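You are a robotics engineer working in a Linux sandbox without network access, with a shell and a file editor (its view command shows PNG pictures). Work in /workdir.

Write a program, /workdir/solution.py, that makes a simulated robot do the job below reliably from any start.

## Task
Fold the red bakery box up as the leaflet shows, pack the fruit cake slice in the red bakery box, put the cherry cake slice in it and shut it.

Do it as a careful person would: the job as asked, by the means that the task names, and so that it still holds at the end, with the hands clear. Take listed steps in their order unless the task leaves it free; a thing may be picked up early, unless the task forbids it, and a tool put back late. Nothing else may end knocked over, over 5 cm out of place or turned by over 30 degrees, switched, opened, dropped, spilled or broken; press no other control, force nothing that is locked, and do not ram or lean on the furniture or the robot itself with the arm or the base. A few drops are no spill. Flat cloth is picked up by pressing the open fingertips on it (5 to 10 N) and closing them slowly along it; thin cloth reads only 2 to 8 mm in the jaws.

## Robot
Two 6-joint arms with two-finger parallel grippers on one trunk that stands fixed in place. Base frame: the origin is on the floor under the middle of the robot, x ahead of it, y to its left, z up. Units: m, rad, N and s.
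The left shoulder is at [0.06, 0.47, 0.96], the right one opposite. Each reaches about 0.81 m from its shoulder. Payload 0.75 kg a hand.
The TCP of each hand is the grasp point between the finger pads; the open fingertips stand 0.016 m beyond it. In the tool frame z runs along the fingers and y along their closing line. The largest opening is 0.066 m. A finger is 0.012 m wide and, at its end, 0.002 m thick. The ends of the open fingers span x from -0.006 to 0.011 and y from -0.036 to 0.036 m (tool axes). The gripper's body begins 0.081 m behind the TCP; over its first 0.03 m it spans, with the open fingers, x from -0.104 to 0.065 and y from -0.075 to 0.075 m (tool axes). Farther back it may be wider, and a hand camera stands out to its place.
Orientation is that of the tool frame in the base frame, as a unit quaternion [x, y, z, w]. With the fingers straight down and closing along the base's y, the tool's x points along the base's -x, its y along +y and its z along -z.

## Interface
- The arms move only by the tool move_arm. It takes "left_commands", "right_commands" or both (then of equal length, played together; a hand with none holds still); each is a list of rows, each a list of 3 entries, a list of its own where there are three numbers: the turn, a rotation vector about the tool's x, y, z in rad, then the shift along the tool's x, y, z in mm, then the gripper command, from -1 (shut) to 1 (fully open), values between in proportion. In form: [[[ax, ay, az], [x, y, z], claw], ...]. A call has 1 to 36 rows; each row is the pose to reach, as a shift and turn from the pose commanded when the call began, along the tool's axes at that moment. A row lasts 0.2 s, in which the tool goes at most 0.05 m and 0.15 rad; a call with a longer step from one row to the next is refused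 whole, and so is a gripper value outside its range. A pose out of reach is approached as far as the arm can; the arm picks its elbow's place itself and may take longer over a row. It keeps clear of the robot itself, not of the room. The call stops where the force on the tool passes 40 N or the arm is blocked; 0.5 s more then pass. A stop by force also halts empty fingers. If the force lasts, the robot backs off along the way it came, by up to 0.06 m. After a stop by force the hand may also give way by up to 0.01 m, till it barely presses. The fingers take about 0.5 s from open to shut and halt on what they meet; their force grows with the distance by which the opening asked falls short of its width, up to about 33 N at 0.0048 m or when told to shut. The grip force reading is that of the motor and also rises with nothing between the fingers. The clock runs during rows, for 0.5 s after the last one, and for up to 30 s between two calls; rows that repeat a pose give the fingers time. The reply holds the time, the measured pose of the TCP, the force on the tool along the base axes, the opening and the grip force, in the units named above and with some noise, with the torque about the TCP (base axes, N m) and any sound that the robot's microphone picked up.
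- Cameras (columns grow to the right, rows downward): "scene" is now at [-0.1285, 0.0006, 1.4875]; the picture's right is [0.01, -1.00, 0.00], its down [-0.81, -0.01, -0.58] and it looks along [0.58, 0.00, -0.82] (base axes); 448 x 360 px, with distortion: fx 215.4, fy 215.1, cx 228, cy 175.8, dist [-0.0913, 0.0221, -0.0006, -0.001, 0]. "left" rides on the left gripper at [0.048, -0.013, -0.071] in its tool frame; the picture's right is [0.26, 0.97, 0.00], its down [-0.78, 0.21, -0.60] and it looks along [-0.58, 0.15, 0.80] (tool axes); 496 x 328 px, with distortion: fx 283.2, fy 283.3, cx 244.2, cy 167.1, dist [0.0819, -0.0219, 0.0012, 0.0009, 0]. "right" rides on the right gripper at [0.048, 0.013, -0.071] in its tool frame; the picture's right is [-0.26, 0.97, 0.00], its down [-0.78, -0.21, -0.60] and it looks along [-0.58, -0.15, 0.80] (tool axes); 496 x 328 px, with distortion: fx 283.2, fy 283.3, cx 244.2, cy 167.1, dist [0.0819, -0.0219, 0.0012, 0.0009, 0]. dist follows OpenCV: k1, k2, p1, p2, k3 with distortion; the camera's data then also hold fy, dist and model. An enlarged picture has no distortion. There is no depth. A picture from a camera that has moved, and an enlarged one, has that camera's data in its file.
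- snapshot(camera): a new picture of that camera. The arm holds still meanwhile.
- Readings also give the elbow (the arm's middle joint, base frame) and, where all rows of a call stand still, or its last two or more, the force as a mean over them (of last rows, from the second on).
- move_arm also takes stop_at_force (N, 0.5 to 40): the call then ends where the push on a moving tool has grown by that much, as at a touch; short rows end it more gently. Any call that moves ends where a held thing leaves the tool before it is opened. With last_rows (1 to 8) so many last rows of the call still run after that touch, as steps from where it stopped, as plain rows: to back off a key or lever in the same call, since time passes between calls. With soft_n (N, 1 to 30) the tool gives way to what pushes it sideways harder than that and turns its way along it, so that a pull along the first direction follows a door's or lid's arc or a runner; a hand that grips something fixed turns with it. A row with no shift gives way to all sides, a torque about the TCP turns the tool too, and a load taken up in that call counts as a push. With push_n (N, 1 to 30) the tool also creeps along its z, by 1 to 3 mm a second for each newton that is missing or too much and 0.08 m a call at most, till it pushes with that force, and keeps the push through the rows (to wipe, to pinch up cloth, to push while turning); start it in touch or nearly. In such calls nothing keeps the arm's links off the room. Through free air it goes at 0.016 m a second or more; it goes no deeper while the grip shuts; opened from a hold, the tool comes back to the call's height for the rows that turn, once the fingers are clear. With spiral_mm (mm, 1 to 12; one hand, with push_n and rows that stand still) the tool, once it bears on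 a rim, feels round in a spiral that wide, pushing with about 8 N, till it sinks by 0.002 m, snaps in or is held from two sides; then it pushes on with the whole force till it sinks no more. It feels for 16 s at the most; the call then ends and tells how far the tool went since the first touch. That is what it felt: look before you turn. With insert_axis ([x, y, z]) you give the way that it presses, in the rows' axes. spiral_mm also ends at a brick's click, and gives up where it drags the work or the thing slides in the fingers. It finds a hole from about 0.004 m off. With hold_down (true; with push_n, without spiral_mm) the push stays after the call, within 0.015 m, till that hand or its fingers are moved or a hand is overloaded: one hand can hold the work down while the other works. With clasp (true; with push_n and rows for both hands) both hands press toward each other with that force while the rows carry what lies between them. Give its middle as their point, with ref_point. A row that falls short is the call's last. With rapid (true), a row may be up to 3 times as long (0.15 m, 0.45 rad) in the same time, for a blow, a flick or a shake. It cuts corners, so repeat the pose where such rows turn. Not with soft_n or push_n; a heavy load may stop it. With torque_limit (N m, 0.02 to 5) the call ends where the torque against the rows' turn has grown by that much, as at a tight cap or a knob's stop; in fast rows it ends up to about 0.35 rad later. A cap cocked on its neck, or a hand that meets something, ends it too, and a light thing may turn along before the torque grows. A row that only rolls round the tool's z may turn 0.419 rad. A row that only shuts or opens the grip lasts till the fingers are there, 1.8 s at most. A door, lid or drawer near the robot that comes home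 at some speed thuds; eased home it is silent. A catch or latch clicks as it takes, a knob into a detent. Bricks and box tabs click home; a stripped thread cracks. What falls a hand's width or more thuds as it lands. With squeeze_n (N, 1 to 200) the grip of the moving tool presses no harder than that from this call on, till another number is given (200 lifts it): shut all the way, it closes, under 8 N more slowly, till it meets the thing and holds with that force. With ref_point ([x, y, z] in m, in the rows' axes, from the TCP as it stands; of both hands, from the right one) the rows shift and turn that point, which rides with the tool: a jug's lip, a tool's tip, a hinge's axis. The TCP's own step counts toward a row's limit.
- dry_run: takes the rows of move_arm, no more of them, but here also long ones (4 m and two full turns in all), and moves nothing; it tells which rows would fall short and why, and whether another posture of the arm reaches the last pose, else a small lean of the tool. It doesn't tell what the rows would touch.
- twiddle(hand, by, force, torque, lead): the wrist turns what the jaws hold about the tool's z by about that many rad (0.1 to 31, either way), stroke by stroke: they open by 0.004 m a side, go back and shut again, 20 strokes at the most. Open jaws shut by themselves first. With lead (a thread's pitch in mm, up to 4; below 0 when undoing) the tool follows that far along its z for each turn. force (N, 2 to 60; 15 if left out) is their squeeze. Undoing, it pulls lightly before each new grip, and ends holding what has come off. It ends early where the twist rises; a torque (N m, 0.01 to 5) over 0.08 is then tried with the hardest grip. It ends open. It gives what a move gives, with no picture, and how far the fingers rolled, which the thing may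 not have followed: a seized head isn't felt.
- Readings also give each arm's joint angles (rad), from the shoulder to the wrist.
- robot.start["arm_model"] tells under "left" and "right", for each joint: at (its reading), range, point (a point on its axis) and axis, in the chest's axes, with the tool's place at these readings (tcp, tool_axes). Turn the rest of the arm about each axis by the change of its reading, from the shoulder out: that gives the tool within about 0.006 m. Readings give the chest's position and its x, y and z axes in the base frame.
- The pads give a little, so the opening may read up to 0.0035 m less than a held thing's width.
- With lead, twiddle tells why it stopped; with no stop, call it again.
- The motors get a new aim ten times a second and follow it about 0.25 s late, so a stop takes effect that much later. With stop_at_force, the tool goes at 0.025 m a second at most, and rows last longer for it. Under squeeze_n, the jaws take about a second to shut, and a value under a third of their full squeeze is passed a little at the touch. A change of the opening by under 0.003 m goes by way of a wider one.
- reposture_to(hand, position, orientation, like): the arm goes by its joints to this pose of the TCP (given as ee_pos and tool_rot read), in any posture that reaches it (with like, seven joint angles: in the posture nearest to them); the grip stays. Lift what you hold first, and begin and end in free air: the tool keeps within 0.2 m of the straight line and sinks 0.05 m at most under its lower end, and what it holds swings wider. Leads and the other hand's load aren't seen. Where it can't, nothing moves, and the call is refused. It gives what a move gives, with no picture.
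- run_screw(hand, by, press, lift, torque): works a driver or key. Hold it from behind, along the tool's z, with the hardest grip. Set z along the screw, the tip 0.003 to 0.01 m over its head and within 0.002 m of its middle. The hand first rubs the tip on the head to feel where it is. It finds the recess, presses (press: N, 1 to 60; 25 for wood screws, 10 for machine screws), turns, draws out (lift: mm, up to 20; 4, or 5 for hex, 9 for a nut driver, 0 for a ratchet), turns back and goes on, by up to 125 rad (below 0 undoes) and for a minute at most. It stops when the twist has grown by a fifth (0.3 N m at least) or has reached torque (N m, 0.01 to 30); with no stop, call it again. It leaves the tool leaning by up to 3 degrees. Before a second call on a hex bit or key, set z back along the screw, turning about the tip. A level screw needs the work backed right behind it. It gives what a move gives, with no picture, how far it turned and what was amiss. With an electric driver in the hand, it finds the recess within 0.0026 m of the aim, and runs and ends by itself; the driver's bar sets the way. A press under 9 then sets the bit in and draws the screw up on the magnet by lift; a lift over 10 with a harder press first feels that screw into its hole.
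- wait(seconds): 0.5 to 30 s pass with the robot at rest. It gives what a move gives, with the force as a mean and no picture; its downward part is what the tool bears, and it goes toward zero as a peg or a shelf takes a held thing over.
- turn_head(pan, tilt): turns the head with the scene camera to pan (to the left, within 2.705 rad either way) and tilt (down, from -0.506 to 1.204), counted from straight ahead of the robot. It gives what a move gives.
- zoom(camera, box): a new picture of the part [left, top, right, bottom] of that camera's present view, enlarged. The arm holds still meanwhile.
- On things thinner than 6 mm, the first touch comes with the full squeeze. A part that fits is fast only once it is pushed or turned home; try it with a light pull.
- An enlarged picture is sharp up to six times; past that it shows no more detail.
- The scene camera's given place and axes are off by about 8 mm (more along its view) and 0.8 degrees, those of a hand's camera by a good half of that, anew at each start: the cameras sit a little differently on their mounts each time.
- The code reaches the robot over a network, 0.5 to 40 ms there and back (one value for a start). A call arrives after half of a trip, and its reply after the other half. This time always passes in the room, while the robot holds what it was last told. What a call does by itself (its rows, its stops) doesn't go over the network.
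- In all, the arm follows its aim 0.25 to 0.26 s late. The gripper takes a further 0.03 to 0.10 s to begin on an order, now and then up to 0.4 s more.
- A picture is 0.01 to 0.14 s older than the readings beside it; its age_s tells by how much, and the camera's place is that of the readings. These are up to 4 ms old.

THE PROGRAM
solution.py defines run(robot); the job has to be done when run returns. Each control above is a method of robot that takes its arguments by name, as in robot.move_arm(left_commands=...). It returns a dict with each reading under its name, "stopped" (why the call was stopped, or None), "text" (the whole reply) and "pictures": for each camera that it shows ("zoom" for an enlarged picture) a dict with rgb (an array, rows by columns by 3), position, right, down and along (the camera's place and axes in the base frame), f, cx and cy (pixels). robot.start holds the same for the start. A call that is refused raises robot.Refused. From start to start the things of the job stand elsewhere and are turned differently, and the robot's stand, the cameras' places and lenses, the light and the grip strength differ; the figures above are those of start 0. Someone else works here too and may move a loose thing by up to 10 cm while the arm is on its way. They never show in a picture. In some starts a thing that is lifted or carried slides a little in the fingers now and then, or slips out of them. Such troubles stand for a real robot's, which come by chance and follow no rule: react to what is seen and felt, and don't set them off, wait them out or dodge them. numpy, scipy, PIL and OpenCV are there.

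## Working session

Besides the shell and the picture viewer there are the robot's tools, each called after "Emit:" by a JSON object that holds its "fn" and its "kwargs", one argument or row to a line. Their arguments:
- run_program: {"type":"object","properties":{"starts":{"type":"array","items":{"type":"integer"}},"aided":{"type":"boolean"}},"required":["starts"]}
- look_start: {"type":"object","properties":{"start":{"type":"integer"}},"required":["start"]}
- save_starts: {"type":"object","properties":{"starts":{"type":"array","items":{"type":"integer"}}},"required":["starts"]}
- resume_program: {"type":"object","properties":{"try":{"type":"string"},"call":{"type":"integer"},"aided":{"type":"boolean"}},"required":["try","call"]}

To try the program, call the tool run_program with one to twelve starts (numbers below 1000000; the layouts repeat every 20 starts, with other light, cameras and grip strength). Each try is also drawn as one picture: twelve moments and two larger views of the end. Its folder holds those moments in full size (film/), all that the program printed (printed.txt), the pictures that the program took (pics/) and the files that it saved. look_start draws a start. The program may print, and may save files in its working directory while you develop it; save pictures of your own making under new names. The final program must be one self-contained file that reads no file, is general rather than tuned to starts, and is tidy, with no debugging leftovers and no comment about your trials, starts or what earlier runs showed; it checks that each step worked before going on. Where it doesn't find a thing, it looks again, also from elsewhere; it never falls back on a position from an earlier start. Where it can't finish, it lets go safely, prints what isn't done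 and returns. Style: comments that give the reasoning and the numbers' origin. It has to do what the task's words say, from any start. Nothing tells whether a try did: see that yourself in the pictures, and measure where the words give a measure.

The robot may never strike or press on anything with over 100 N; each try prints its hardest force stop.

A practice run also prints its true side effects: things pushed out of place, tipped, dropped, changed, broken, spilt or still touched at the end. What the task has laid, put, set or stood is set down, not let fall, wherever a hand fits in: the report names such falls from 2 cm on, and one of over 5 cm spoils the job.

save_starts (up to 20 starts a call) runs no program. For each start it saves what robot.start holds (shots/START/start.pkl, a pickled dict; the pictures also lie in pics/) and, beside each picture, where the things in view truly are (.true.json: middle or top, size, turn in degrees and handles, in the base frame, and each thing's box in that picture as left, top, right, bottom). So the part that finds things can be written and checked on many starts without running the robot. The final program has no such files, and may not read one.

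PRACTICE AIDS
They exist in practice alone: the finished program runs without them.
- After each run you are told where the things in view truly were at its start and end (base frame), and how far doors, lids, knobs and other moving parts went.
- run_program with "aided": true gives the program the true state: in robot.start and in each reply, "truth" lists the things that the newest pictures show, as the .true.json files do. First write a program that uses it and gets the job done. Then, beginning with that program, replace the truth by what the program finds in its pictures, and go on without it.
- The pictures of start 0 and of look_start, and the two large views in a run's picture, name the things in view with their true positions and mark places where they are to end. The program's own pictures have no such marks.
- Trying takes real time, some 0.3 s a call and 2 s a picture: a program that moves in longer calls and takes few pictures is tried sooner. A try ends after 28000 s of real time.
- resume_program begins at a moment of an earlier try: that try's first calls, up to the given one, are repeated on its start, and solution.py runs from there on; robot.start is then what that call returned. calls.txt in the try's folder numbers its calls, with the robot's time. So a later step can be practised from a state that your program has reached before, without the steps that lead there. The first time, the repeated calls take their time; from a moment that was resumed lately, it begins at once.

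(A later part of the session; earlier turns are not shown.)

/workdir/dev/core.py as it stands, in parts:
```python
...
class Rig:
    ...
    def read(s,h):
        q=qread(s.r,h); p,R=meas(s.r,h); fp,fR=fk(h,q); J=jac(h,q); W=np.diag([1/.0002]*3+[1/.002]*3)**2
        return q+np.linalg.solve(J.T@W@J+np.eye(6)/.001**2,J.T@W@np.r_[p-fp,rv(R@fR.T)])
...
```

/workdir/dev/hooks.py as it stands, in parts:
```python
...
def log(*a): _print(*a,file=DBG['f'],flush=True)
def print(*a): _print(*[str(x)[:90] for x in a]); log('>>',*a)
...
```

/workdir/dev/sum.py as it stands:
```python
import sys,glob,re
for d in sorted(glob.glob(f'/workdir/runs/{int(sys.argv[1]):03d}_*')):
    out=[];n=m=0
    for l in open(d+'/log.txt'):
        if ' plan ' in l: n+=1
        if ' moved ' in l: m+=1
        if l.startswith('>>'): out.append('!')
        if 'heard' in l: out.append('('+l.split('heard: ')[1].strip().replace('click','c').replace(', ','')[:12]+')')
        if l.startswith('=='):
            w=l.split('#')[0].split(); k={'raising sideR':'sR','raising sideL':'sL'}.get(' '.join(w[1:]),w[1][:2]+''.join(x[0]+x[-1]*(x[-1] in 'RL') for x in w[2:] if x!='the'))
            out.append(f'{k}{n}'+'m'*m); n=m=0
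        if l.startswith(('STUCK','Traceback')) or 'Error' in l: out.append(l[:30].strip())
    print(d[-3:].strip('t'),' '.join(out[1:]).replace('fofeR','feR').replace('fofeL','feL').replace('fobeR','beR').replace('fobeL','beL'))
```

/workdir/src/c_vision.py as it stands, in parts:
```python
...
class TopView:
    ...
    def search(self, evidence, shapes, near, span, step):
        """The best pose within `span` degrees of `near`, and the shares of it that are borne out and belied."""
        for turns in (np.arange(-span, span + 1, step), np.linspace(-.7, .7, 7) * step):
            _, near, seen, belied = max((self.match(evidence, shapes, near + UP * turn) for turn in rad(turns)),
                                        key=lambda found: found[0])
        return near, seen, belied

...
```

Emit:
{"fn": "run_program", "kwargs": {
  "starts": [138,148],
  "aided": true
}}

```text
start 138: the program ran to its end; ended at 550 s after 410 calls; force stops 0; side effects: sb box front is still touched; sb box inner is still touched; picture: runs/120_start138/film.png
truly, at the start (base frame, m): red bakery box middle [0.366, 0.154, 0.741], turned 19.0 degrees; fruit cake slice middle [0.493, -0.087, 0.76], turned -44.0 degrees; red bakery box inside top [0.365, 0.156, 0.743], turned 19.0 degrees; cherry cake slice middle [0.559, -0.026, 0.76], turned -51.0 degrees; red bakery box left front ear middle [0.302, 0.026, 0.741], turned to -0.0 degrees (shut 90.0, open 0.0); red bakery box inner wall middle [0.417, 0.005, 0.741], turned to 0.0 degrees (shut 90.0, open 0.0); red bakery box wall top middle [0.408, 0.032, 0.741], turned to -0.0 degrees (shut 90.0, open 0.0); red bakery box front wall middle [0.398, 0.06, 0.741], turned to -0.0 degrees (shut 90.0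, open 0.0); serving board middle [0.526, -0.056, 0.745], turned -47.0 degrees; red bakery box right back ear middle [0.43, 0.281, 0.741], turned to 0.0 degrees (shut 90.0, open 0.0); red bakery box right lid wing middle [0.389, 0.37, 0.741], turned to 0.0 degrees (shut 90.0, open 0.0); red bakery box back wall middle [0.334, 0.248, 0.741], turned to -0.0 degrees (shut 90.0, open 0.0); red bakery box right side middle [0.463, 0.187, 0.741], turned to -0.0 degrees (shut 90.0, open 0.0); red bakery box lid middle [0.303, 0.338, 0.741], turned to 0.0 degrees (shut 90.0, open 0.0); red bakery box left side middle [0.269, 0.121, 0.741], turned to -0.0 degrees (shut 90.0, open 0.0); red bakery box right front ear middle [0.495, 0.092, 0.741], turned to -0.0 degrees (shut 90.0, open 0.0)
truly, at the end (base frame, m): red bakery box middle [0.376, 0.095, 0.741], turned 3.0 degrees; fruit cake slice middle [0.493, -0.087, 0.76], turned -44.0 degrees; red bakery box inside top [0.376, 0.097, 0.743], turned 3.0 degrees; cherry cake slice middle [0.559, -0.026, 0.76], turned -51.0 degrees; red bakery box left front ear middle [0.332, 0.022, 0.767], turned to 89.6 degrees (shut 90.0, open 0.0); red bakery box wall top middle [0.379, 0.025, 0.793], turned to 88.0 degrees (shut 90.0, open 0.0); red bakery box inner wall middle [0.379, 0.028, 0.767], turned to 92.6 degrees (shut 90.0, open 0.0); red bakery box front wall middle [0.379, 0.021, 0.767], turned to 90.0 degrees (shut 90.0, open 0.0); red bakery box left side middle [0.299, 0.092, 0.767], turned to 89.1 degrees (shut 90.0, open 0.0); red bakery box lid flap middle [0.366, 0.278, 0.919], turned to -2.8 degrees (shut 90.0, open 0.0); red bakery box left lid wing middle [0.301, 0.217, 0.851], turned to 99.8 degrees (shut 90.0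, open 0.0); red bakery box left back ear middle [0.324, 0.162, 0.767], turned to 92.5 degrees (shut 90.0, open 0.0); red bakery box right side middle [0.452, 0.099, 0.767], turned to 91.0 degrees (shut 90.0, open 0.0); red bakery box lid middle [0.368, 0.237, 0.84], turned to 17.4 degrees (shut 90.0, open 0.0); red bakery box right back ear middle [0.42, 0.167, 0.767], turned to 92.6 degrees (shut 90.0, open 0.0); red bakery box back wall middle [0.371, 0.187, 0.76], turned to 45.6 degrees (shut 90.0, open 0.0)
truly, parts that move: red bakery box left front ear turns from 90 (shut) to 0 (open) degrees: -0 at the start, -5.7 to 135.7 on the way, 89.6 at the end; red bakery box inner wall turns from 90 (shut) to 0 (open) degrees: 0 at the start, 0 to 107.6 on the way, 92.6 at the end; red bakery box wall top turns from 90 (shut) to 0 (open) degrees: -0 at the start, -0.1 to 97.8 on the way, 88 at the end; red bakery box front wall turns from 90 (shut) to 0 (open) degrees: -0 at the start, -0.1 to 90.5 on the way, 90 at the end; red bakery box right back ear turns from 90 (shut) to 0 (open) degrees: 0 at the start, -1.6 to 160.9 on the way, 92.6 at the end; red bakery box right lid wing turns from 90 (shut) to 0 (open) degrees: 0 at the start, 0 to 169.7 on the way, 98.1 at the end; red bakery box back wall turns from 90 (shut) to 0 (open) degrees: -0 at the start, -1.2 to 91.4 on the way, 45.6 at the end; red bakery box right side turns from 90 (shut) to 0 (open) degrees: -0 at the start, -0 to 135.1 on the way, 91 at the end

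start 148: the program ran to its end; ended at 609 s after 503 calls; force stops 1, the hardest at 40 N; side effects: sb box is still touched; picture: runs/120_start148/film.png
truly, at the start (base frame, m): red bakery box middle [0.335, 0.139, 0.741], turned 45.0 degrees; fruit cake slice middle [0.535, -0.081, 0.76], turned -59.0 degrees; red bakery box inside top [0.333, 0.14, 0.743], turned 45.0 degrees; cherry cake slice middle [0.615, -0.039, 0.76], turned -66.0 degrees; red bakery box right side middle [0.407, 0.21, 0.741], turned to -0.0 degrees (shut 90.0, open 0.0); red bakery box right back ear middle [0.337, 0.281, 0.741], turned to 0.0 degrees (shut 90.0, open 0.0); red bakery box back wall middle [0.264, 0.21, 0.741], turned to -0.0 degrees (shut 90.0, open 0.0); red bakery box right front ear middle [0.477, 0.139, 0.741], turned to -0.0 degrees (shut 90.0, open 0.0); red bakery box right lid wing middle [0.261, 0.343, 0.741], turned to 0.0 degrees (shut 90.0, open 0.0); red bakery box front wall middle [0.405, 0.068, 0.741], turned to -0.0 degrees (shut 90.0, open 0.0); red bakery box lid middle [0.198, 0.277, 0.741], turned to 0.0 degrees (shut 90.0, open 0.0); red bakery box wall top middle [0.425, 0.047, 0.741], turned to -0.0 degrees (shut 90.0, open 0.0); red bakery box left side middle [0.262, 0.067, 0.741], turned to -0.0 degrees (shut 90.0, open 0.0); red bakery box leaflet middle [0.61, 0.443, 0.873], turned -35.0 degrees; red bakery box inner wall middle [0.445, 0.027, 0.741], turned to 0.0 degrees (shut 90.0, open 0.0); red bakery box left front ear middle [0.332, -0.004, 0.741], turned to -0.0 degrees (shut 90.0, open 0.0)
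truly, at the end (base frame, m): red bakery box middle [0.368, 0.13, 0.741], turned 8.0 degrees; fruit cake slice middle [0.535, -0.081, 0.76], turned -59.0 degrees; red bakery box inside top [0.368, 0.132, 0.743], turned 8.0 degrees; cherry cake slice middle [0.615, -0.039, 0.76], turned -66.0 degrees; red bakery box back wall middle [0.354, 0.229, 0.741], turned to 0.0 degrees (shut 90.0, open 0.0); red bakery box right side middle [0.45, 0.142, 0.766], turned to 75.9 degrees (shut 90.0, open 0.0); red bakery box inner wall middle [0.385, 0.018, 0.805], turned to 10.5 degrees (shut 90.0, open 0.0); red bakery box left side middle [0.286, 0.119, 0.766], turned to 73.6 degrees (shut 90.0, open 0.0); red bakery box right back ear middle [0.436, 0.24, 0.766], turned to -0.1 degrees (shut 90.0, open 0.0); red bakery box left back ear middle [0.271, 0.217, 0.766], turned to -0.7 degrees (shut 90.0, open 0.0); red bakery box wall top middle [0.385, 0.017, 0.776], turned to 44.7 degrees (shut 90.0, open 0.0); red bakery box right front ear middle [0.433, 0.063, 0.773], turned to 80.6 degrees (shut 90.0, open 0.0); red bakery box left front ear middle [0.324, 0.047, 0.774], turned to 79.4 degrees (shut 90.0, open 0.0); red bakery box front wall middle [0.382, 0.037, 0.757], turned to 37.8 degrees (shut 90.0, open 0.0); red bakery box lid middle [0.341, 0.323, 0.741], turned to -0.0 degrees (shut 90.0, open 0.0); red bakery box right lid wing middle [0.431, 0.339, 0.742], turned to 0.1 degrees (shut 90.0, open 0.0)
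truly, parts that move: red bakery box right side turns from 90 (shut) to 0 (open) degrees: -0 at the start, -0 to 141 on the way, 75.9 at the end; red bakery box right back ear turns from 90 (shut) to 0 (open) degrees: 0 at the start, -13.3 to 0.5 on the way, -0.1 at the end; red bakery box back wall turns from 90 (shut) to 0 (open) degrees: -0 at the start, -0.4 to 0.2 on the way, 0 at the end; red bakery box right front ear turns from 90 (shut) to 0 (open) degrees: -0 at the start, -13.3 to 139.1 on the way, 80.6 at the end; red bakery box right lid wing turns from 90 (shut) to 0 (open) degrees: 0 at the start, 0 to 0.2 on the way, 0.1 at the end; red bakery box front wall turns from 90 (shut) to 0 (open) degrees: -0 at the start, -0.1 to 68.3 on the way, 37.8 at the end; red bakery box lid turns from 90 (shut) to 0 (open) degrees: 0 at the start, -0.1 to 0.3 on the way, -0 at the end; red bakery box wall top turns from 90 (shut) to 0 (open) degrees: -0 at the start, -0.1 to 89 on the way, 44.7 at the end
```

```bash
cd /workdir; r=$(ls -d runs/*_start138 | tail -1 | cut -c6-8); echo $r; python dev/sum.py $r | cut -c1-220; for s in 138 148; do diff <(cut -d' ' -f1,4 runs/115_start$s/calls.txt) <(cut -d' ' -f1,4 runs/${r}_start$s/calls.txt) | head -1; done
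```

```text
120
138 sR2 sL3mmm feR1m feL1 rafw2m (cc) lofw2m beR1 beL1 rabw1 crl1 fowR2 fowL2
148 sR4 sL2mm feR1m feL1 STUCK it did not take
96,100c96,100
43,44c43,44
```

```bash
cd /workdir; awk '/== folding front earL/{f=1} f{print}' runs/120_start148/log.txt | grep -v "measured \(side\|fe\)" | cut -c1-150 | head -48
```

```text
== folding front earL #223 t264 real 263
#223 plan r0.6/g20/az90t50[0,-179,20] l0.0/g29/az0t0[0,0,3] 0s
#242 wait front=10 top=27 inner=24 r[   0 -137   78] F[ 0 -3 -6] w50.0
#251 t294 measured front -0(0) top 9(9) inner 9(8) [362. 127.   4.] front=0 top=9 inner=8
#251 plan r2.6/g11/az90t40[-25,-169,22] l0.7/g27/az-120t12[0,30,4] 25s
!! 271 stopped (right hand): the force on the tool passed its limit at 40 N (the readings are from after the stop); t
#271 wait top=89 inner=11 r[ -26 -126    3] F[1 3 2] w2.5
#273 wait front=49 top=77 inner=15 r[-13 -53  88] F[ -9 -12   3] w58.3
#279 t352 measured front 25(25) top 27(45) inner 27(10) [363. 128.   4.] front=25 top=45 inner=10
#279 plan r1.3/g11/az90t40[-25,-130,81] l-0.8/g27/az-120t12[0,30,4] 0s
#293 wait front=61 top=70 inner=14 <r 365 127 z1 5 t0> r[-13 -52  86] F[-10 -13   3] w57.9
#297 t373 measured front 31(32) top 29(45) inner 28(10) [364. 129.   5.] front=32 top=45 inner=10
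#297 plan r0.3/g23/az90t40[0,-121,87] l-0.8/g27/az-120t12[0,30,4] 0s
#311 wait sideR=79 sideL=77 feR=83 feL=82 front=65 top=63 r[ 11 -52  88] F[-10 -13   3] w58.0
#315 t392 measured front 34(35) top 29(45) inner 29(10) [364. 129.   5.] feR=81 feL=79 front=35 top=45
#315 plan r1.6/g10/az90t40[-25,-117,89] l-0.8/g27/az-120t12[0,30,4] 1s
#329 wait feR=84 feL=82 front=67 top=62 r[-14 -52  88] F[-10 -13   3] w58.6
#335 t414 measured front 37(37) top 29(45) inner 28(10) [365. 129.   5.] feR=81 feL=79 front=37 top=45
#335 plan r0.7/g23/az90t40[0,-114,92] l-0.8/g28/az-120t12[0,30,4] 1s
#349 wait feR=83 feL=82 front=67 top=62 r[ 10 -52  88] F[-10 -14   3] w58.2
#353 t434 measured front 37(37) top 29(45) inner 28(10) [365. 130.   6.] feR=81 feL=79 front=37 top=45
#353 plan r2.0/g10/az90t40[-25,-114,92] l-0.8/g28/az-120t12[0,30,4] 1s
#367 wait sideR=77 sideL=74 feL=82 front=67 top=61 r[-15 -52  88] F[ -7 -11   3] w58.2
#373 t456 measured front 36(37) top 30(45) inner 29(10) [366. 130.   6.] feL=79 front=37 top=45
#373 plan r2.2/g9/az90t40[-50,-114,91] l-0.8/g28/az-120t12[0,30,4] 1s
#387 wait feR=83 feL=82 front=68 top=62 r[-39 -51  88] F[-10 -12   3] w58.2
#393 t480 measured front 36(38) top 30(45) inner 30(10) [366. 130.   6.] feR=81 feL=79 front=38 top=45
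#393 plan r2.0/g10/az105t41[-25,-113,91] l-0.8/g28/az-120t12[0,30,4] 1s
#407 wait front=67 top=62 r[-14 -53  89] F[-12 -14   3] w58.5
#413 t504 measured front 36(38) top 30(45) inner 29(10) [366. 130.   6.] front=38 top=45
#413 plan r0.5/g24/az90t32[0,-111,88] l-0.8/g28/az-120t12[0,30,4] 1s
#427 wait front=66 top=61 r[ 12 -51  85] F[-10 -15   3] w58.3
#431 t525 measured front 37(38) top 29(45) inner 28(10) [366. 131.   6.] front=38 top=45
#431 plan r0.8/g25/az90t32[0,-111,89] l-0.8/g28/az-120t12[0,30,4] 1s
#445 wait front=66 top=62 r[ 11 -51  85] F[ -7 -10   3] w58.3
#449 t548 measured front 37(38) top 29(45) inner 29(10) [367. 131.   6.] front=38 top=45
#449 plan r1.0/g23/az90t40[0,-112,92] l-0.8/g28/az-120t12[0,30,4] 1s
#463 wait front=66 top=62 r[ 10 -52  89] F[-11 -14   2] w58.6
#467 t571 measured front 38(38) top 29(45) inner 28(10) [367. 131.   7.] front=38 top=45
#467 plan r1.1/g24/az75t41[0,-113,92] l-0.8/g28/az-120t12[0,30,4] 1s
#481 wait front=66 top=65 <r 368 130 z1 7 t0> r[ 11 -53  88] F[-10 -13   3] w58.3
#485 t590 measured front 37(38) top 29(45) inner 28(10) [368. 132.   7.] front=38 top=45
#485 plan r0.9/g20/az105t41[0,-113,92] l-0.8/g28/az-120t12[0,30,4] 1s
#499 wait front=66 top=63 r[ 12 -52  89] F[-14 -17   3] w58.0
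#503 t609 measured front 38(38) top 29(45) inner 28(10) [368. 132.   8.] front=38 top=45
STUCK it did not take
END 646 608.8 {'move_arm': (318, 416), 'snapshot': (87, 44), 'zoom': (75, 34), 'wait': (23, 76)} 
```

```bash
cd /workdir; awk '/== folding wingR/{f=1} f{print} /== folding wingL/{f=0}' runs/119_start1016/log.txt | cut -c1-130; python - <<'EOF'
import glob,re
for f in sorted(glob.glob('/workdir/runs/1[01][0-9]_start*/log.txt')+glob.glob('/workdir/runs/120_start*/log.txt')):
    if int(f.split('/')[-2][:3])<106: continue
    t=open(f).read()
    if '== creasing the lid' not in t: continue
    t=t.split('== creasing the lid')[1].split('== folding wingL')[0]
    out=[]
    for part in t.split('== folding wingR'):
        out.append(' '.join((re.search(r'wing[RL]=(\d+)',l) or [0,'-'])[1]+'/'+l.split('w')[-1] for l in part.split('\n') if ' wait ' in l))
    if any(' ' in o for o in out): print(f.split('/')[-2],out)
EOF
grep -c . /dev/null; grep -h '!!' runs/1[01][0-9]_start*/log.txt runs/120*/log.txt | grep -v heard | sed 's/!! [0-9]* //; s/row [0-9]*/row N/' | cut -c1-75 | sort | uniq -c
```

```text
== folding wingR #413 t527 real 570
#413 plan l-0.2/g26/az-31t42[-101,164,127] r-0.9/g20/az0t0[-50,-71,29] 0s
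#424 t545 measured back 39(42) lid 19(16) wingL 50(52) [383.  83.  12.] back=42 wingL=52
#424 plan l2.0/g4/az-90t42[-70,166,128] r-0.9/g19/az0t0[-50,-71,29] 0s
#431 wait lid=26 wingL=77 <r 393 74 z1 2 t0> l[-49 152 137] F[-2 -1  6] w0.1
#435 t563 measured back 43(45) lid 19(17) wingL 52(52) [392.  79.   7.] back=45 lid=17 wingL=52 <r 386 78 z1 7 t0>
#435 plan l1.9/g4/az-90t38[-69,158,134] r-0.9/g19/az0t0[-50,-71,29] 0s
#442 wait back=48 lid=22 wingL=153 <r 395 73 z1 1 t0> l[-48 143 141] F[0 0 4] w6.9
#446 t579 measured back 45(45) lid 17(17) wingL 89(88) [392.  80.   7.] back=45 lid=17 wingL=88 <r 387 78 z1 7 t0>
#446 plan l1.4/g4/az-90t38[-63,152,137] r-0.9/g19/az0t0[-50,-71,29] 0s
#453 wait back=50 lid=19 wingL=172 l[-50 142 140] F[ 1 -1  0] w5.8
#457 t594 measured back 45(45) lid 17(17) wingL 102(102) [391.  80.   8.] back=45 lid=17 wingL=102
== folding wingL #457 t594 real 671
108_start64 ['172/3.5', '76/0.0 147/7.1 172/5.3']
108_start65 ['163/3.0', '70/0.0 148/8.2 172/5.4']
108_start69 ['172/3.5', '71/0.0 148/7.5 172/5.0']
108_start77 ['79/0.0', '72/0.0 170/3.8']
109_start65 ['172/2.7', '75/0.0 143/6.3 172/5.6']
109_start69 ['172/4.3', '114/18.6 172/4.5']
109_start87 ['172/3.0', '121/16.0 172/4.5']
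109_start90 ['77/0.1 172/2.8', '69/0.1 172/3.2']
110_start103 ['-/0.1 73/0.0 172/2.8', '168/5.0']
110_start106 ['172/3.5', '131/12.1 172/6.3 172/7.0 172/7.4 172/7.4 172/7.3']
110_start69 ['65/0.0 68/0.0 170/2.9', '65/0.1 172/3.7']
110_start82 ['163/0.2 172/7.1 172/6.9 172/6.6 172/7.3 172/7.0']
110_start92 ['169/3.6', '-/0.1 172/3.8']
110_start95 ['-/0.0 172/3.9', '57/0.0 -/0.0 55/0.0 59/0.2 170/3.6']
111_start106 ['172/4.4', '71/0.1 166/3.8']
111_start107 ['65/0.0 76/0.1 171/2.3', '172/3.6']
111_start110 ['81/0.0 172/3.5', '75/0.0 141/7.4 172/5.6']
111_start112 ['172/3.6', '124/20.3 172/4.4']
111_start69 ['172/3.2', '75/0.0 172/3.2']
119_start1016 ['172/3.3', '77/0.1 153/6.9 172/5.8']
119_start148 ['172/3.3', '148/6.5 172/6.5']
0
      1 stopped (right hand): the force on the tool passed its limit at 40 N (the r
      9 stopped (right hand): the held thing left the tool; the commanded pose is n
      9 stopped in row N (left hand): the force on the tool passed its limit at 40 
     28 stopped in row N (right hand): the force on the tool passed its limit at 40
      1 stopped in row N (right hand): the force on the tool passed its limit at 42
      1 stopped in row N (right hand): the force on the tool passed its limit at 43
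      2 stopped in row N (right hand): the force on the tool passed its limit at 46
      2 stopped in row N (right hand): the force on the tool passed its limit at 47
     62 stopped in row N (right hand): the held thing left the tool; the commanded 
```

```bash
cd /workdir; wc -l src/*.py; cat src/f_rig.py
```

```text
   252 src/a_arms.py
   166 src/b_card.py
   345 src/c_vision.py
   147 src/d_world.py
   210 src/e_planner.py
   216 src/f_rig.py
   435 src/g_paths.py
   791 src/h_job.py
  2562 total
# ----------------------------------------------------------------------------------------------- moving, looking

def blend(first, second, t):
    """A pose between two poses."""
    return first[0] + (second[0] - first[0]) * t, rotation(rotvec(second[1] @ first[1].T) * t) @ first[1]


def spans(first, second, shift, turn):
    return max(norm(second[0] - first[0]) / shift, norm(rotvec(second[1] @ first[1].T)) / turn)


class Rig:
    """Moves the fingertips to true poses in the box frame, making up for the arms' errors, sag and friction."""

    def __init__(self, robot):
        self.robot, self.reply, self.world = robot, robot.start, World()
        self.planner = Planner(self.world)
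        self.scene = {k: v for k, v in robot.start['pictures']['scene'].items() if k != 'rgb'}
        self.q = {h: self.read_joints(h) for h in HANDS}
        self.aim = dict(self.q)  # the joint readings last aimed at
        self.laden = False  # whether a slice is in the jaws
        self.command = {h: forward(h, q - sag_and_friction(h, q)[0]) for h, q in self.q.items()}
        self.heading = {h: np.zeros(6) for h in HANDS}  # the way each joint last turned, from -1 to 1
        self.goal = {}  # the pose in the box frame last aimed at, while it holds
        self.claw, self.force = dict.fromkeys(HANDS, 1.), dict.fromkeys(HANDS, ZERO)
        self.clicks = 0

    def read_joints(self, hand):
        """The joint readings, sharpened by the tool's pose, which is given to more digits."""
        q = np.delete(self.reply[hand + '_joint angles'], 2) * SIGNS[hand]
        (p, R), (p0, R0), J = read_pose(self.reply, hand), forward(hand, q), jacobian(hand, q)
        weighted = J.T * np.repeat([.0002, .002], 3) ** -2.
        return q + np.linalg.solve(weighted @ J + np.eye(6) / .001 ** 2, weighted @ np.r_[p - p0, rotvec(R @ R0.T)])

    def take(self, reply):
        self.reply = reply
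        self.clicks += sum(line.count('click') for line in reply['text'].split('\n') if line.startswith('heard'))
        for hand in HANDS:
            q = self.read_joints(hand)
            self.world.arm_moved(hand, norm(q - self.q[hand]))
            self.q[hand] = q

    def tips(self, hand):
        return self.world.tips(hand, self.q[hand])

    def width(self, hand):
        return self.reply[hand + '_grip_width'] * 1000

    def borne(self, hand):
        """The force with which the tool presses down."""
        return self.reply[hand + '_ft_force'][2]

    def wait(self, seconds):
        self.take(self.robot.wait(seconds=seconds))

    def move(self, **arguments):
        self.take(self.robot.move_arm(**arguments))
        if self.reply['stopped'] or 'out of reach' in self.reply['text']:
            reason = (self.reply['stopped'] or 'a pose was out of reach').split(' (the readings')[0]
            for hand in HANDS:
                self.restate(hand)
            if 'left the tool' in reason:
                raise Slipped(reason)
            raise Stuck(reason)

    def restate(self, hand):
        """Rows count from the commanded pose, which a stop changes: this makes it a known one again."""
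        q = self.q[hand]
        p, R = forward(hand, q - sag_and_friction(hand, q)[0])
        try:
            self.take(self.robot.reposture_to(hand=hand, position=p.tolist(),
                                              orientation=Rotation.from_matrix(R).as_quat().tolist(),
                                              like=np.insert(q * SIGNS[hand], 2, 0).tolist()))
        except self.robot.Refused:
            p, R = read_pose(self.reply, hand)
        self.command[hand] = p, R

    def stand_still(self):
        """Forgets the aims that a stop has cut short."""
        self.aim, self.goal = dict(self.q), {}
        self.heading, self.force = {h: np.zeros(6) for h in HANDS}, dict.fromkeys(HANDS, ZERO)

    def give(self, hand, q, force):
        """How far the joints give while the tool presses with this force."""
        return jacobian(hand, q)[:3].T @ self.world.box()[0] @ force / STIFFNESS

    def commanded(self, hand, q, force, firm):
        """The pose to command so that the joints come to read q while the tool presses with this force."""
        q = q + self.give(hand, q, force)
        self.heading[hand] = np.clip(self.heading[hand] + (q - self.aim[hand]) / .002, -1, 1)
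        if firm:  # whichever way the shoulder creeps, its friction is not to take anything off the press
            self.heading[hand][1] = 1
        self.aim[hand], self.force[hand] = q, force
        sag, friction = sag_and_friction(hand, q)
        return forward(hand, q - sag + friction * self.heading[hand])

    def send(self, poses, **limits):
        """Sends lists of commanded (place, turn, claw), of equal length for both hands, within a row's limits."""
        rows, last = {h: [] for h in poses}, dict(self.command)
        for step in zip(*poses.values()):
            to = dict(zip(poses, step))
            count = int(max(spans(last[h], to[h], .048, .145) for h in poses)) + 1
            for h in poses:
                rows[h] += [(*blend(last[h], to[h], (k + 1) / count), to[h][2]) for k in range(count)]
            last = to
        for i in range(0, max(map(len, rows.values())), 36):
            arguments = {}
            for h in rows:
                (p0, R0), part = self.command[h], rows[h][i:i + 36]
                arguments[h + '_commands'] = [[rotvec(R0.T @ R).tolist(), (R0.T @ (p - p0) * 1000).tolist(),
                                               float(np.clip(claw, -1, 1))] for p, R, claw in part]
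                self.command[h], self.claw[h] = part[-1][:2], part[-1][2]
            meant = {h: (*self.command[h], self.claw[h]) for h in HANDS}
            try:
                self.move(**arguments, **limits)
            except Stuck as trouble:
                if self.laden or not isinstance(trouble, Slipped):
                    self.stand_still()
                    raise
                # Card that is being folded comes and goes between the pads, so the motion carries on.
                row = re.search(r'row (\d+)', str(trouble))
                rest = {h: path[i + int(row[1]) if row else i:] or path[-1:] for h, path in rows.items()}
                return self.send({h: rest.get(h, [meant[h]] * max(map(len, rest.values()))) for h in HANDS}, **limits)

    def play(self, paths, firm=False):
        """Plays lists of (joints, claw, force) for one hand or both."""
        count = max(map(len, paths.values()))
        self.send({h: [(*self.commanded(h, q, force, firm), claw) for q, claw, force in
                       path + path[-1:] * (count - len(path))] for h, path in paths.items()})

    def follow(self, ways, shift=20., turn=.13, firm=False):
        """Straight lines through each hand's waypoints; two hands pass theirs together."""
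        at = {h: Way(*(self.goal.get(h) or self.tips(h)), self.claw[h], None, force=self.force[h]) for h in ways}
        q, paths = dict(self.q), {h: [] for h in ways}
        for step in zip(*ways.values()):
            to = dict(zip(ways, step))
            count = int(max(max(spans(at[h], to[h], shift, turn), norm(to[h].force - at[h].force) / 8) for h in ways))
            for h, t in product(ways, np.linspace(0, 1, count + 2)[1:]):
                a, b = at[h], to[h]
                q[h] = self.world.joints(h, *blend(a, b, t), q[h])
                paths[h].append((q[h], a.claw + (b.claw - a.claw) * t, a.force + (b.force - a.force) * t))
            at = to
        self.goal.update({h: at[h][:2] for h in ways})
        self.play(paths, firm)

    def do(self, option, first, last, **pace):
        self.follow({option.hand: option.ways[first:last]}, **pace)

    def grip(self, hand, claw, **limits):
        self.send({hand: [(*self.command[hand], claw)]}, **limits)

    def travel(self, goals):
        """Through free air to each hand's (joints, claw): at once if the arms keep apart, else one by one."""
        planner, orders = self.planner, [list(goals.items()), list(goals.items())[::-1]]
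        if len(goals) == 2:  # where each hand is in the other's way, one is parked first
            orders += [[(hand, (PARKED[hand], goal[1])), first, (hand, goal)] for first, (hand, goal) in orders]
        for order in orders:
            at, legs = {h: (self.aim[h], self.claw[h]) for h in HANDS}, []
            for h, (q, claw) in order:
                line = planner.route(h, at[h][0], q, (at[h][1], claw), planner.spheres(OTHER[h], *at[OTHER[h]]))
                if line is None:
                    break
                legs.append({h: [(x, claw, ZERO) for x in line]})
                at[h] = q, claw
            else:
                break
        else:
            raise Stuck('no free way for the arms')
        if len(legs) == 2:
            both = {**legs[0], **legs[1]}
            if all(apart(*[planner.spheres(h, *path[min(i, len(path) - 1)][:2]) for h, path in both.items()]) > 20
                   for i in range(max(map(len, both.values())))):
                legs = [both]
        for leg in legs:
            for h in leg:
                self.goal.pop(h, None)
            self.play(leg)

    def ready(self, *options, parked=()):
        """Brings hands to the first waypoints of their options, and parks others."""
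        goals = {o.hand: (self.world.joints(o.hand, *o.ways[0][:2], o.joints[0]), o.ways[0].claw) for o in options}
        goals.update({h: (PARKED[h], 1.) for h in parked if np.abs(self.aim[h] - PARKED[h]).max() > .02})
        if goals:
            self.travel(goals)

    def touched(self, hand, z, width=0.):
        """Tells the filter that the lower fingertip rests on something z over the table."""
        corners = SHUT_FINGERS[:8] + np.outer(np.repeat([1, -1], 4), [0, width / 2, 0])
        self.world.felt(hand, self.q[hand], TIP + corners[np.argmin(corners @ self.tips(hand)[1][2])], z)

    def snapshot(self, name):
        return self.robot.snapshot(camera=name)['pictures'][name]

    def zoom(self, xy, half):
        """An enlarged picture of the scene, `half` pixels to either side of a place on the table."""
        size = np.array([half, .8 * half])
        middle = project(self.world.camera('scene', self.scene), np.r_[xy / 1000, TABLE + .02])
        middle = np.clip(middle, size, [447, 359] - size)
        box = np.r_[middle - size, middle + size].astype(int).tolist()
        return self.robot.zoom(camera='scene', box=box)['pictures']['zoom']

    def picture(self, name, half=70):
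        """A picture of the box, and the joints it was taken at."""
        if name == 'scene':
            return name, self.zoom(placed(np.array([0, 50, 0]), self.world.pose)[:2], half), None
        return name, self.snapshot(name), self.q[name]

    def look(self, *names):
        for name in names:
            self.world.fit(*self.picture(name))

    def calibrate(self, hand, picture):
        p, R = read_pose(self.reply, hand)
        self.world.mount[hand] = fit_mount(seen_from(picture, R, p), self.width(hand))
```

```bash
cd /workdir; sed -n 1,400p src/h_job.py
```

```text
# ------------------------------------------------------------------------------------------------------ the job

# Places (x, y, degrees) where both arms reach the box well for each kind of step; the search begins there.
GOOD_PLACE = {'sideR': (395, 125, 25), 'sideL': (405, 100, 18), 'front': (380, 100, 4), 'lid': (370, 80, 0),
              'pack': (360, 30, 0)}
SQUEEZE = 6  # a slice weighs about a newton, gives by a millimetre for each, and breaks at some 12
TABLE_VIEW = ((200, -520), (860, 640), 4.)  # all of the table that an arm could reach, and the scale to draw it at


class Job(Rig):

    def __init__(self, robot):
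        super().__init__(robot)
        self.holder = self.worker = self.board = None  # the options that the hands are at; the board's pose
        self.sprung = {}  # the angle that a side, held upright in the jaws, will spring back to
        self.slices = {}  # the pose and the height of the ground of each slice that has been seen
        self.fallen = set()  # slices that have slipped out of the jaws
        self.done = set()  # steps that leave nothing to be measured later

    # Finding things

    def begin(self):
        """Finds the flat box and the room, and learns each arm's errors from two views of the box."""
        for hand in HANDS:
            self.calibrate(hand, self.robot.start['pictures'][hand])
        picture = self.robot.start['pictures']['scene']
        for pan in (None, 0, .35, -.35):
            if pan:
                self.take(self.robot.turn_head(pan=pan, tilt=.95))
            if pan is not None:
                picture = self.snapshot('scene')
                self.scene = {k: v for k, v in picture.items() if k != 'rgb'}
            view = TopView(self.world.camera('scene', picture), *TABLE_VIEW)
            self.world.x[BOX], seen, belied = view.find_box(FLAT, np.r_[view.xy.mean((0, 1)), 0], 180)
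            if pan is None:
                self.see_room(picture)
                self.park()
            elif seen > .5 and belied < .15:
                break
        else:
            raise Stuck('the flat box is not in view')
        self.look('scene')
        for first, spots in ((True, ((20, 90), (0, -70))), (False, ((60, -20), (-60, -30)))):
            options = [self.planner.options([h], survey_paths(FLAT, spot), 0) for h, spot in zip(HANDS, spots)]
            try:
                options = self.planner.pair(*options, together=True, least=40)[1]
            except Stuck:
                options = [self.planner.best(options[0] or options[1])]
            self.ready(*options, parked=set(HANDS) - {o.hand for o in options})
            self.check_box()
            for option in options:
                name, shot, q = self.picture(option.hand)
                if first:
                    self.calibrate(name, shot)
                self.world.fit(name, shot, q, 15)
        self.look('scene')
        self.see_room(picture)
        self.done.add('begin')

    def park(self):
        self.ready(parked=HANDS)

    def see_room(self, picture):
        view, blocks = TopView(self.world.camera('scene', picture), *TABLE_VIEW), self.planner.blocks
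        known = view.cover(card_polygons(self.world.angles()), self.world.pose)
        board, seen, _ = view.find_board()
        if seen > .4:
            self.board = board
            blocks['board'] = Block(footprint(BOARD, board), BOARD[2] + SLICE[2] * ('packing' not in self.done), 0)
            known |= view.cover([cuboid((*BOARD[:2], 30))], board)
        self.planner.table = view.find_table(known)
        leaflet = view.find_leaflet(known)
        if leaflet is not None:
            blocks['leaflet'] = Block(leaflet, 300, .25)  # a card on a stand that leans back by 14 degrees

    def find_box(self, span=24, sure=False, or_else=()):
        """Looks for the box near its place, and gives how far off it was.

        `sure` keeps that place unless the picture belies it. `or_else` are other states that the box may be in."""
        world, picture = self.world, self.picture('scene', 85)
        pose, angles = world.pose, world.angles()
        view = TopView(world.camera(*picture), pose[:2] - 360, pose[:2] + 420, 2.5)

        if 'cherry' in self.done and not sure:  # a lid that won't stay shut springs back to one of these
            or_else = [*or_else, bent(angles, **SHUT)] + [bent(angles, back=back, lid=lid, flap=60) for back, lid in (
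                (23, 15), (36, 30), (48, 44), (32, 46), (28, 68))]

        def rated(state):
            found, seen, belied = view.find_box(state, pose, span)
            here, there = [view.card[view.cover(card_polygons(state), at)] for at in (pose, found)]
            if sure and (here < 0).mean() < belied + .06 or seen < .2:
                found, there = pose, here
            return there.sum() - 100 * (state is not angles), state, found

        _, state, found = max(map(rated, (angles, *or_else)), key=lambda rating: rating[0])
        world.expect({name: angle for name, angle in state.items() if angle != angles[name]}, 8)
        change = pose_change(relative(pose, found))
        if change > 8:
            world.x[BOX] = found
            world.box_may_have_moved(6)
            self.goal.clear()
        if change or not sure:
            world.fit(*picture)
        return change

    def check_box(self):
        if self.find_box(sure=True) > 15:
            raise Displaced('the box has been moved')

    def clear_view(self, panels, states):
        """A scene picture of these panels in any of these states. A hand that hides them is taken away."""
        points = np.vstack([outline(state)[edges_of(panels)] for state in states])
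        for option in (self.worker, self.holder, None):
            picture = self.picture('scene')
            at = project(self.world.camera_in_box(*picture), points)
            if sample(robot_mask(picture[1]['rgb']), at[None], 0).mean() < .15:
                break
            if option is not self.worker:
                self.let_go()
            self.ready(parked=[option.hand] if option else HANDS)
        return picture

    def measure(self, creases, expected, loose=False):
        """Measures the creases that a step has bent. `loose` says that no hand held the box meanwhile."""
        if self.sprung:
            self.let_go()
        world, before = self.world, self.world.angles()
        # Any panel that stands may have been nudged.
        world.P[ANGLES, ANGLES] += np.diag([4. * (before[name] > 20) for name in CREASES])
        world.box_may_have_moved(4)
        world.expect({n: a for n, a in expected.items() if a != before[n]}, 5)
        pictures = [self.picture(self.worker.hand)] if self.worker else []
        pictures.insert(0, self.clear_view(moved_by(creases), (before, expected)))
        self.find_box(sure=not loose, or_else=[before])
        world.fit(*pictures[0], 20, moved_by(creases))
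        best = best_angles([world.camera_in_box(*picture) for picture in pictures], before, expected, creases)
        world.expect({n: best[n] for c in creases for n in (('top', 'inner') if c == 'roll' else (c,))}, 4)
        if 'lock' in self.done:
            best = best_angles([world.camera_in_box(*pictures[0])], best, best, ('front', 'roll'))
            if best['front'] < 68:
                self.done, self.clicks = self.done ^ {'lock', 'lock lost'}, 0
                world.expect(bent({}, front=best['front'], roll=105), 6)
                world.expect(dict.fromkeys(SIDES + FRONT_EARS, 82), 5)
        for picture in pictures:
            world.fit(*picture, 12)

    def in_box(self, pose):
        return relative(self.world.pose, pose)

    def find_slice(self, kind, near):
        """Looks for a slice near a place, then on all of the table, then from a hand's camera."""
        world = self.world
        for source in ('near', 'all', 'right', 'left'):
            if source in HANDS:
                try:
                    paths = survey_paths(world.angles(), self.in_box(np.r_[near, 0])[:2])
                    self.ready(self.planner.best(self.planner.options([source], paths, 0)), parked=[OTHER[source]])
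                except Stuck:
                    continue
                camera = world.camera(source, self.snapshot(source), self.q[source])
            else:
                camera = world.camera('scene', self.zoom(near, 50 if source == 'near' else 130))
            view = TopView(camera, *(TABLE_VIEW[:2] if source == 'all' else (near - 160, near + 160)), 2.5, 25)
            evidence, pose, z = view.cake(kind) * (outside(self.planner.table, view.xy) < 20), np.r_[near, 0], BOARD[2]
            walls = view.cover(card_polygons(world.angles(), SIDES + ('front',) + family('lid')), world.pose)
            evidence[walls & (evidence < 0)] = 0  # a slice may lie half hidden behind them
            for span, step in ((90, 10), (6, 3)):
                pose, seen, belied = view.search(evidence, [cuboid(SLICE, z)], pose, span, step)
                z = self.ground(pose)
            if seen > .4 and belied < .45:
                for _ in range(2):  # colour alone can be off by more than one fit's reach
                    pose = fit_slice(camera, pose, z)[0]
                self.slices[kind] = pose, z
                self.planner.blocks[kind] = Block(footprint(SLICE, pose), z + SLICE[2], 0)
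                return self.slices[kind]
        raise Stuck(f'the {kind} cake slice is not in view')

    def ground(self, pose):
        if self.board is not None and outside(footprint(BOARD, self.board), pose) < 0:
            return BOARD[2]
        return CARD * (outside(RIMS['floor'], self.in_box(pose)) < 0)

    # Holding and moving the box

    def bear(self, option, press):
        """Presses on the box's floor till the reading shows it; gives the force that had to be asked for."""
        hand, asked = option.hand, press
        for _ in range(3):
            self.follow({hand: [option.ways[2]._replace(force=-UP * asked)]})
            missing = press - self.borne(hand)
            if missing < 3:
                break
            asked += min(1.2 * missing, 10)
        self.touched(hand, CARD)
        return asked

    def feel(self, hand, way, z):
        """Lowers the fingertips in small steps from where they should touch something at height z, till they do."""
        free = self.borne(hand)
        for depth in 1.8 * np.arange(1, 6):
            self.follow({hand: [way._replace(p=way.p - UP * depth, force=ZERO)]}, 5)
            if self.borne(hand) > max(free, 3) + 3:
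                break
        self.touched(hand, z, opening(way.claw))

    def let_go(self):
        holder, self.holder = self.holder, None
        if holder:
            self.follow({holder.hand: holder.ways[2::-1]})
        self.world.expect(self.sprung, 3)
        self.sprung = {}

    def move_box(self, option):
        hand, ways, world = option.hand, option.ways, self.world
        self.let_go()
        self.ready(option, parked=[OTHER[hand]])
        self.check_box()
        self.look(hand)
        self.do(option, 1, 2)
        slid, force = ways[2].touch[0] == 'table', ZERO
        if slid:
            force = -UP * self.bear(option, 15) + unit(ways[5].p - ways[2].p) * 5
        else:
            self.grip(hand, -1)
        p0, R0 = self.tips(hand)
        self.follow({hand: [way._replace(force=force) for way in ways[3:6]]}, 12, .08)
        p1, R1 = self.tips(hand)
        self.do(option, 6, None)
        turn = 0 if slid else rotvec(R1 @ R0.T)[2]
        world.x[BOX] += np.r_[(rz(world.pose[2]) @ (p1 - rz(turn) @ p0))[:2], turn]
        world.box_may_have_moved(8)
        self.goal.clear()
        self.find_box()
        self.look(hand)

    def places(self, good_place, rim):
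        """Places with room for the box and a free way to them, those near the good one first."""
        planner, here, angles = self.planner, self.world.pose, self.world.angles()
        now, tried = outline(angles)[::2], []
        least = min(5, planner.room(here, now) - 3)
        turns = rad(np.arange(-20, 61, 6)) if standing_walls(angles) else [here[2]]
        grid = np.array(list(product(range(310, 480, 10), range(0, 240, 10), turns)))
        for pose in grid[np.argsort(pose_change(grid - [*good_place[:2], rad(good_place[2])]))]:
            if (all(pose_change(pose - other) > 19 for other in tried) and planner.room(pose, rim) > 10
                    and all(planner.room(here + (pose - here) * t, now) > least for t in (.2, .4, .6, .8))):
                tried.append(pose)
                yield pose

    def arrange(self, choose, states, good_place, good=3.):
        """choose() gives a cost and the hands' options. Where these are poor, the box is moved to a better place."""
        world, planner, rim = self.world, self.planner, np.vstack([outline(state)[::2] for state in states])

        def rate(pose):
            kept, world.x[BOX] = world.pose, pose
            try:
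                return choose()
            except Stuck:
                return np.inf, None
            finally:
                world.x[BOX] = kept

        for moves in range(4):
            here = world.pose
            cost, options = rate(here)
            cost = cost if planner.room(here, rim) > 3 else np.inf
            if cost < good + moves:
                return options
            least, lead = cost - .7, None
            for count, pose in enumerate(islice(self.places(GOOD_PLACE[good_place], rim), 30)):
                there = rate(pose)[0]
                if there < least:
                    paths = move_paths(world.angles(), relative(here, pose))
                    try:
                        lead = planner.best(planner.options(HANDS, paths, .5))
                    except Stuck:
                        continue
                    least = there
                if lead and least < good - .3 + .12 * max(0, count - 6):
                    break
            if lead is None:
                break
            self.move_box(lead)
        options = rate(world.pose)[1]
        if options is None:
            raise Stuck('there is no place for the box at which the hands reach it')
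        return options

    def prepare(self, paths, good_place, press=15., spots=FLOOR_SPOTS, walls=None, good=3., upto=None):
        """Chooses a working hand and a holding one, holds the box and brings the worker to its first waypoint."""
        planner, paths, here = self.planner, list(paths), self.world.pose
        states = [way.angles for way in paths[0][1][:upto]]
        states = [states[0], states[len(states) // 2], states[-3], states[-1]]
        if walls is None:  # a pull on a side wall can spring the lock, while jaws on the front wall keep it shut
            walls = ('front',) if 'lock' in self.done else standing_walls(states[0])
        if 'fruit' in self.done:
            spots = ()
        paths, holds = Paths(paths), Paths(hold_paths(spots, states, walls))

        def choose():
            workers, old = planner.options(HANDS, paths), self.holder
            holders = planner.options({OTHER[option.hand] for option in workers}, holds, 0)
            if old and np.array_equal(self.world.pose, here) and (
                    old.ways[2].touch[0] in walls or any(norm(old.ways[2].p[:2] - xy) < 1 for _, xy in spots)):
                staying = old.ways[:2] + [old.ways[2]._replace(angles=state) for state in states]
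                holders = planner.options([old.hand], [(-1., staying)], 0) + holders
            return planner.pair(workers, holders, upto=upto)

        worker, holder = self.arrange(choose, states, good_place, good)
        self.worker = worker
        if self.holder and holder.ways[1] is self.holder.ways[1]:
            self.ready(worker)
        else:
            self.let_go()
            self.ready(worker, holder)
            self.check_box()
            self.look(worker.hand, holder.hand)
            self.do(holder, 1, 2)
            self.holder = holder
            if holder.ways[2].touch[0] == 'table':
                self.bear(holder, press)
            else:
                self.grip(holder.hand, -1)
                self.follow({holder.hand: [holder.ways[2]._replace(force=-UP * 8)]})
                self.sprung = {name: self.world.angles()[name] for name in SIDES if name in holder.ways[2].touch}
                self.world.expect(dict.fromkeys(self.sprung, 90), 2)
            self.world.box_may_have_moved(3)
        self.look(worker.hand)
        return worker

    def prepare_alone(self, make_paths, good_place, good=3.):
        """The same for one hand, with the other parked. The paths may depend on where the box is."""
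        def choose():
            option = self.planner.best(self.planner.options(HANDS, make_paths(), .5))
            return option.cost, option

        worker = self.worker = self.arrange(choose, [self.world.angles()], good_place, good)
        self.let_go()
        self.ready(worker, parked=[OTHER[worker.hand]])
        self.check_box()
        return worker

    # Folding

    def pry(self, name):
        """Gives a flat side its first bend; True if a fingertip now gets under its edge."""
        angles = self.world.angles()
        if edge_height(angles, name) > 8:
            return True
        paths = Paths(pry_paths(angles, name))
        option = self.prepare_alone(lambda: paths, name)
        hand, (first, last) = option.hand, option.ways[3:5]
        self.look(hand)
        self.do(option, 1, 2)
        self.look(hand)
        self.do(option, 2, 3)
        self.do(option, 3, 4)
        # The rear tip stands on the table. The hand leans on till the pin takes the load over, which shows in the
        # torque (15 N that move by 65 mm make 1 N m) or in the rear tip's rising.
        d, readings = np.array(FREE_EDGE[name][1]), []
        for t in np.linspace(0, 1, 15)[2:]:
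            p, R = blend(first, last, t)
            self.follow({hand: [first._replace(p=p, R=R, force=last.force)]}, firm=True)
            p, R = self.tips(hand)
            readings.append([self.world.box()[0] @ np.cross(d, UP) @ self.reply[hand + '_torque'],
                             p[2] - R[2, 1] * np.sign(R[:, 1] @ d) * self.width(hand) / 2])
            if (readings[-1] - np.min(readings[-3:], 0) > [.5, .4]).any():
                break
        # The pin's friction bears some 14 N of squeeze, but only once it has all of the load.
        self.grip(hand, option.ways[5].claw, squeeze_n=7)
        self.do(option, 5, 6, firm=True)
        self.grip(hand, option.ways[5].claw, squeeze_n=14)
        self.do(option, 6, 8, firm=True)
        self.wait(3)
        held = self.width(hand) > 44  # the side is 51 mm wide
        self.do(option, 8, None)
        self.grip(hand, self.claw[hand], squeeze_n=200)
        self.measure((name,), bent(angles, **{name: 10 if held else 3}), loose=True)
        return held or edge_height(self.world.angles(), name) > 5

    def wedge(self, name, paths, good_place):
        """Holds the box by its floor, and slides the other hand's finger along the table to a panel's edge.

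        Gives that hand's option, and by how much the edge was met sooner than it should have been."""
        d = np.array(FREE_EDGE[name][1])
        spots = [(cost + abs(y) / 60, d[:2] * x + d[1::-1] * y)
                 for cost, x in ((1, 50), (.2, 30), (0, 0), (0, -30)) for y in (0, 30, -30)]
        option = self.prepare(paths, good_place, 17, spots, ())
        hand, bite = option.hand, option.ways[3]
        self.do(option, 1, 2)
        self.look(hand)
        self.do(option, 2, 3, shift=12)
        # Friction in the joints alone reads some 25 N on this slide, and the arm stops at 40 N. So it goes in steps.
        for short in (12, 9, 6, 4.5, 3, 1.5, 0):
            self.follow({hand: [bite._replace(p=bite.p - d * short)]}, 12)
            if norm(self.reply[hand + '_ft_force']) > 32:
                break
        return option, d * max(0, short - 3)

    def raise_side(self, name):
        if self.pry(name):
```

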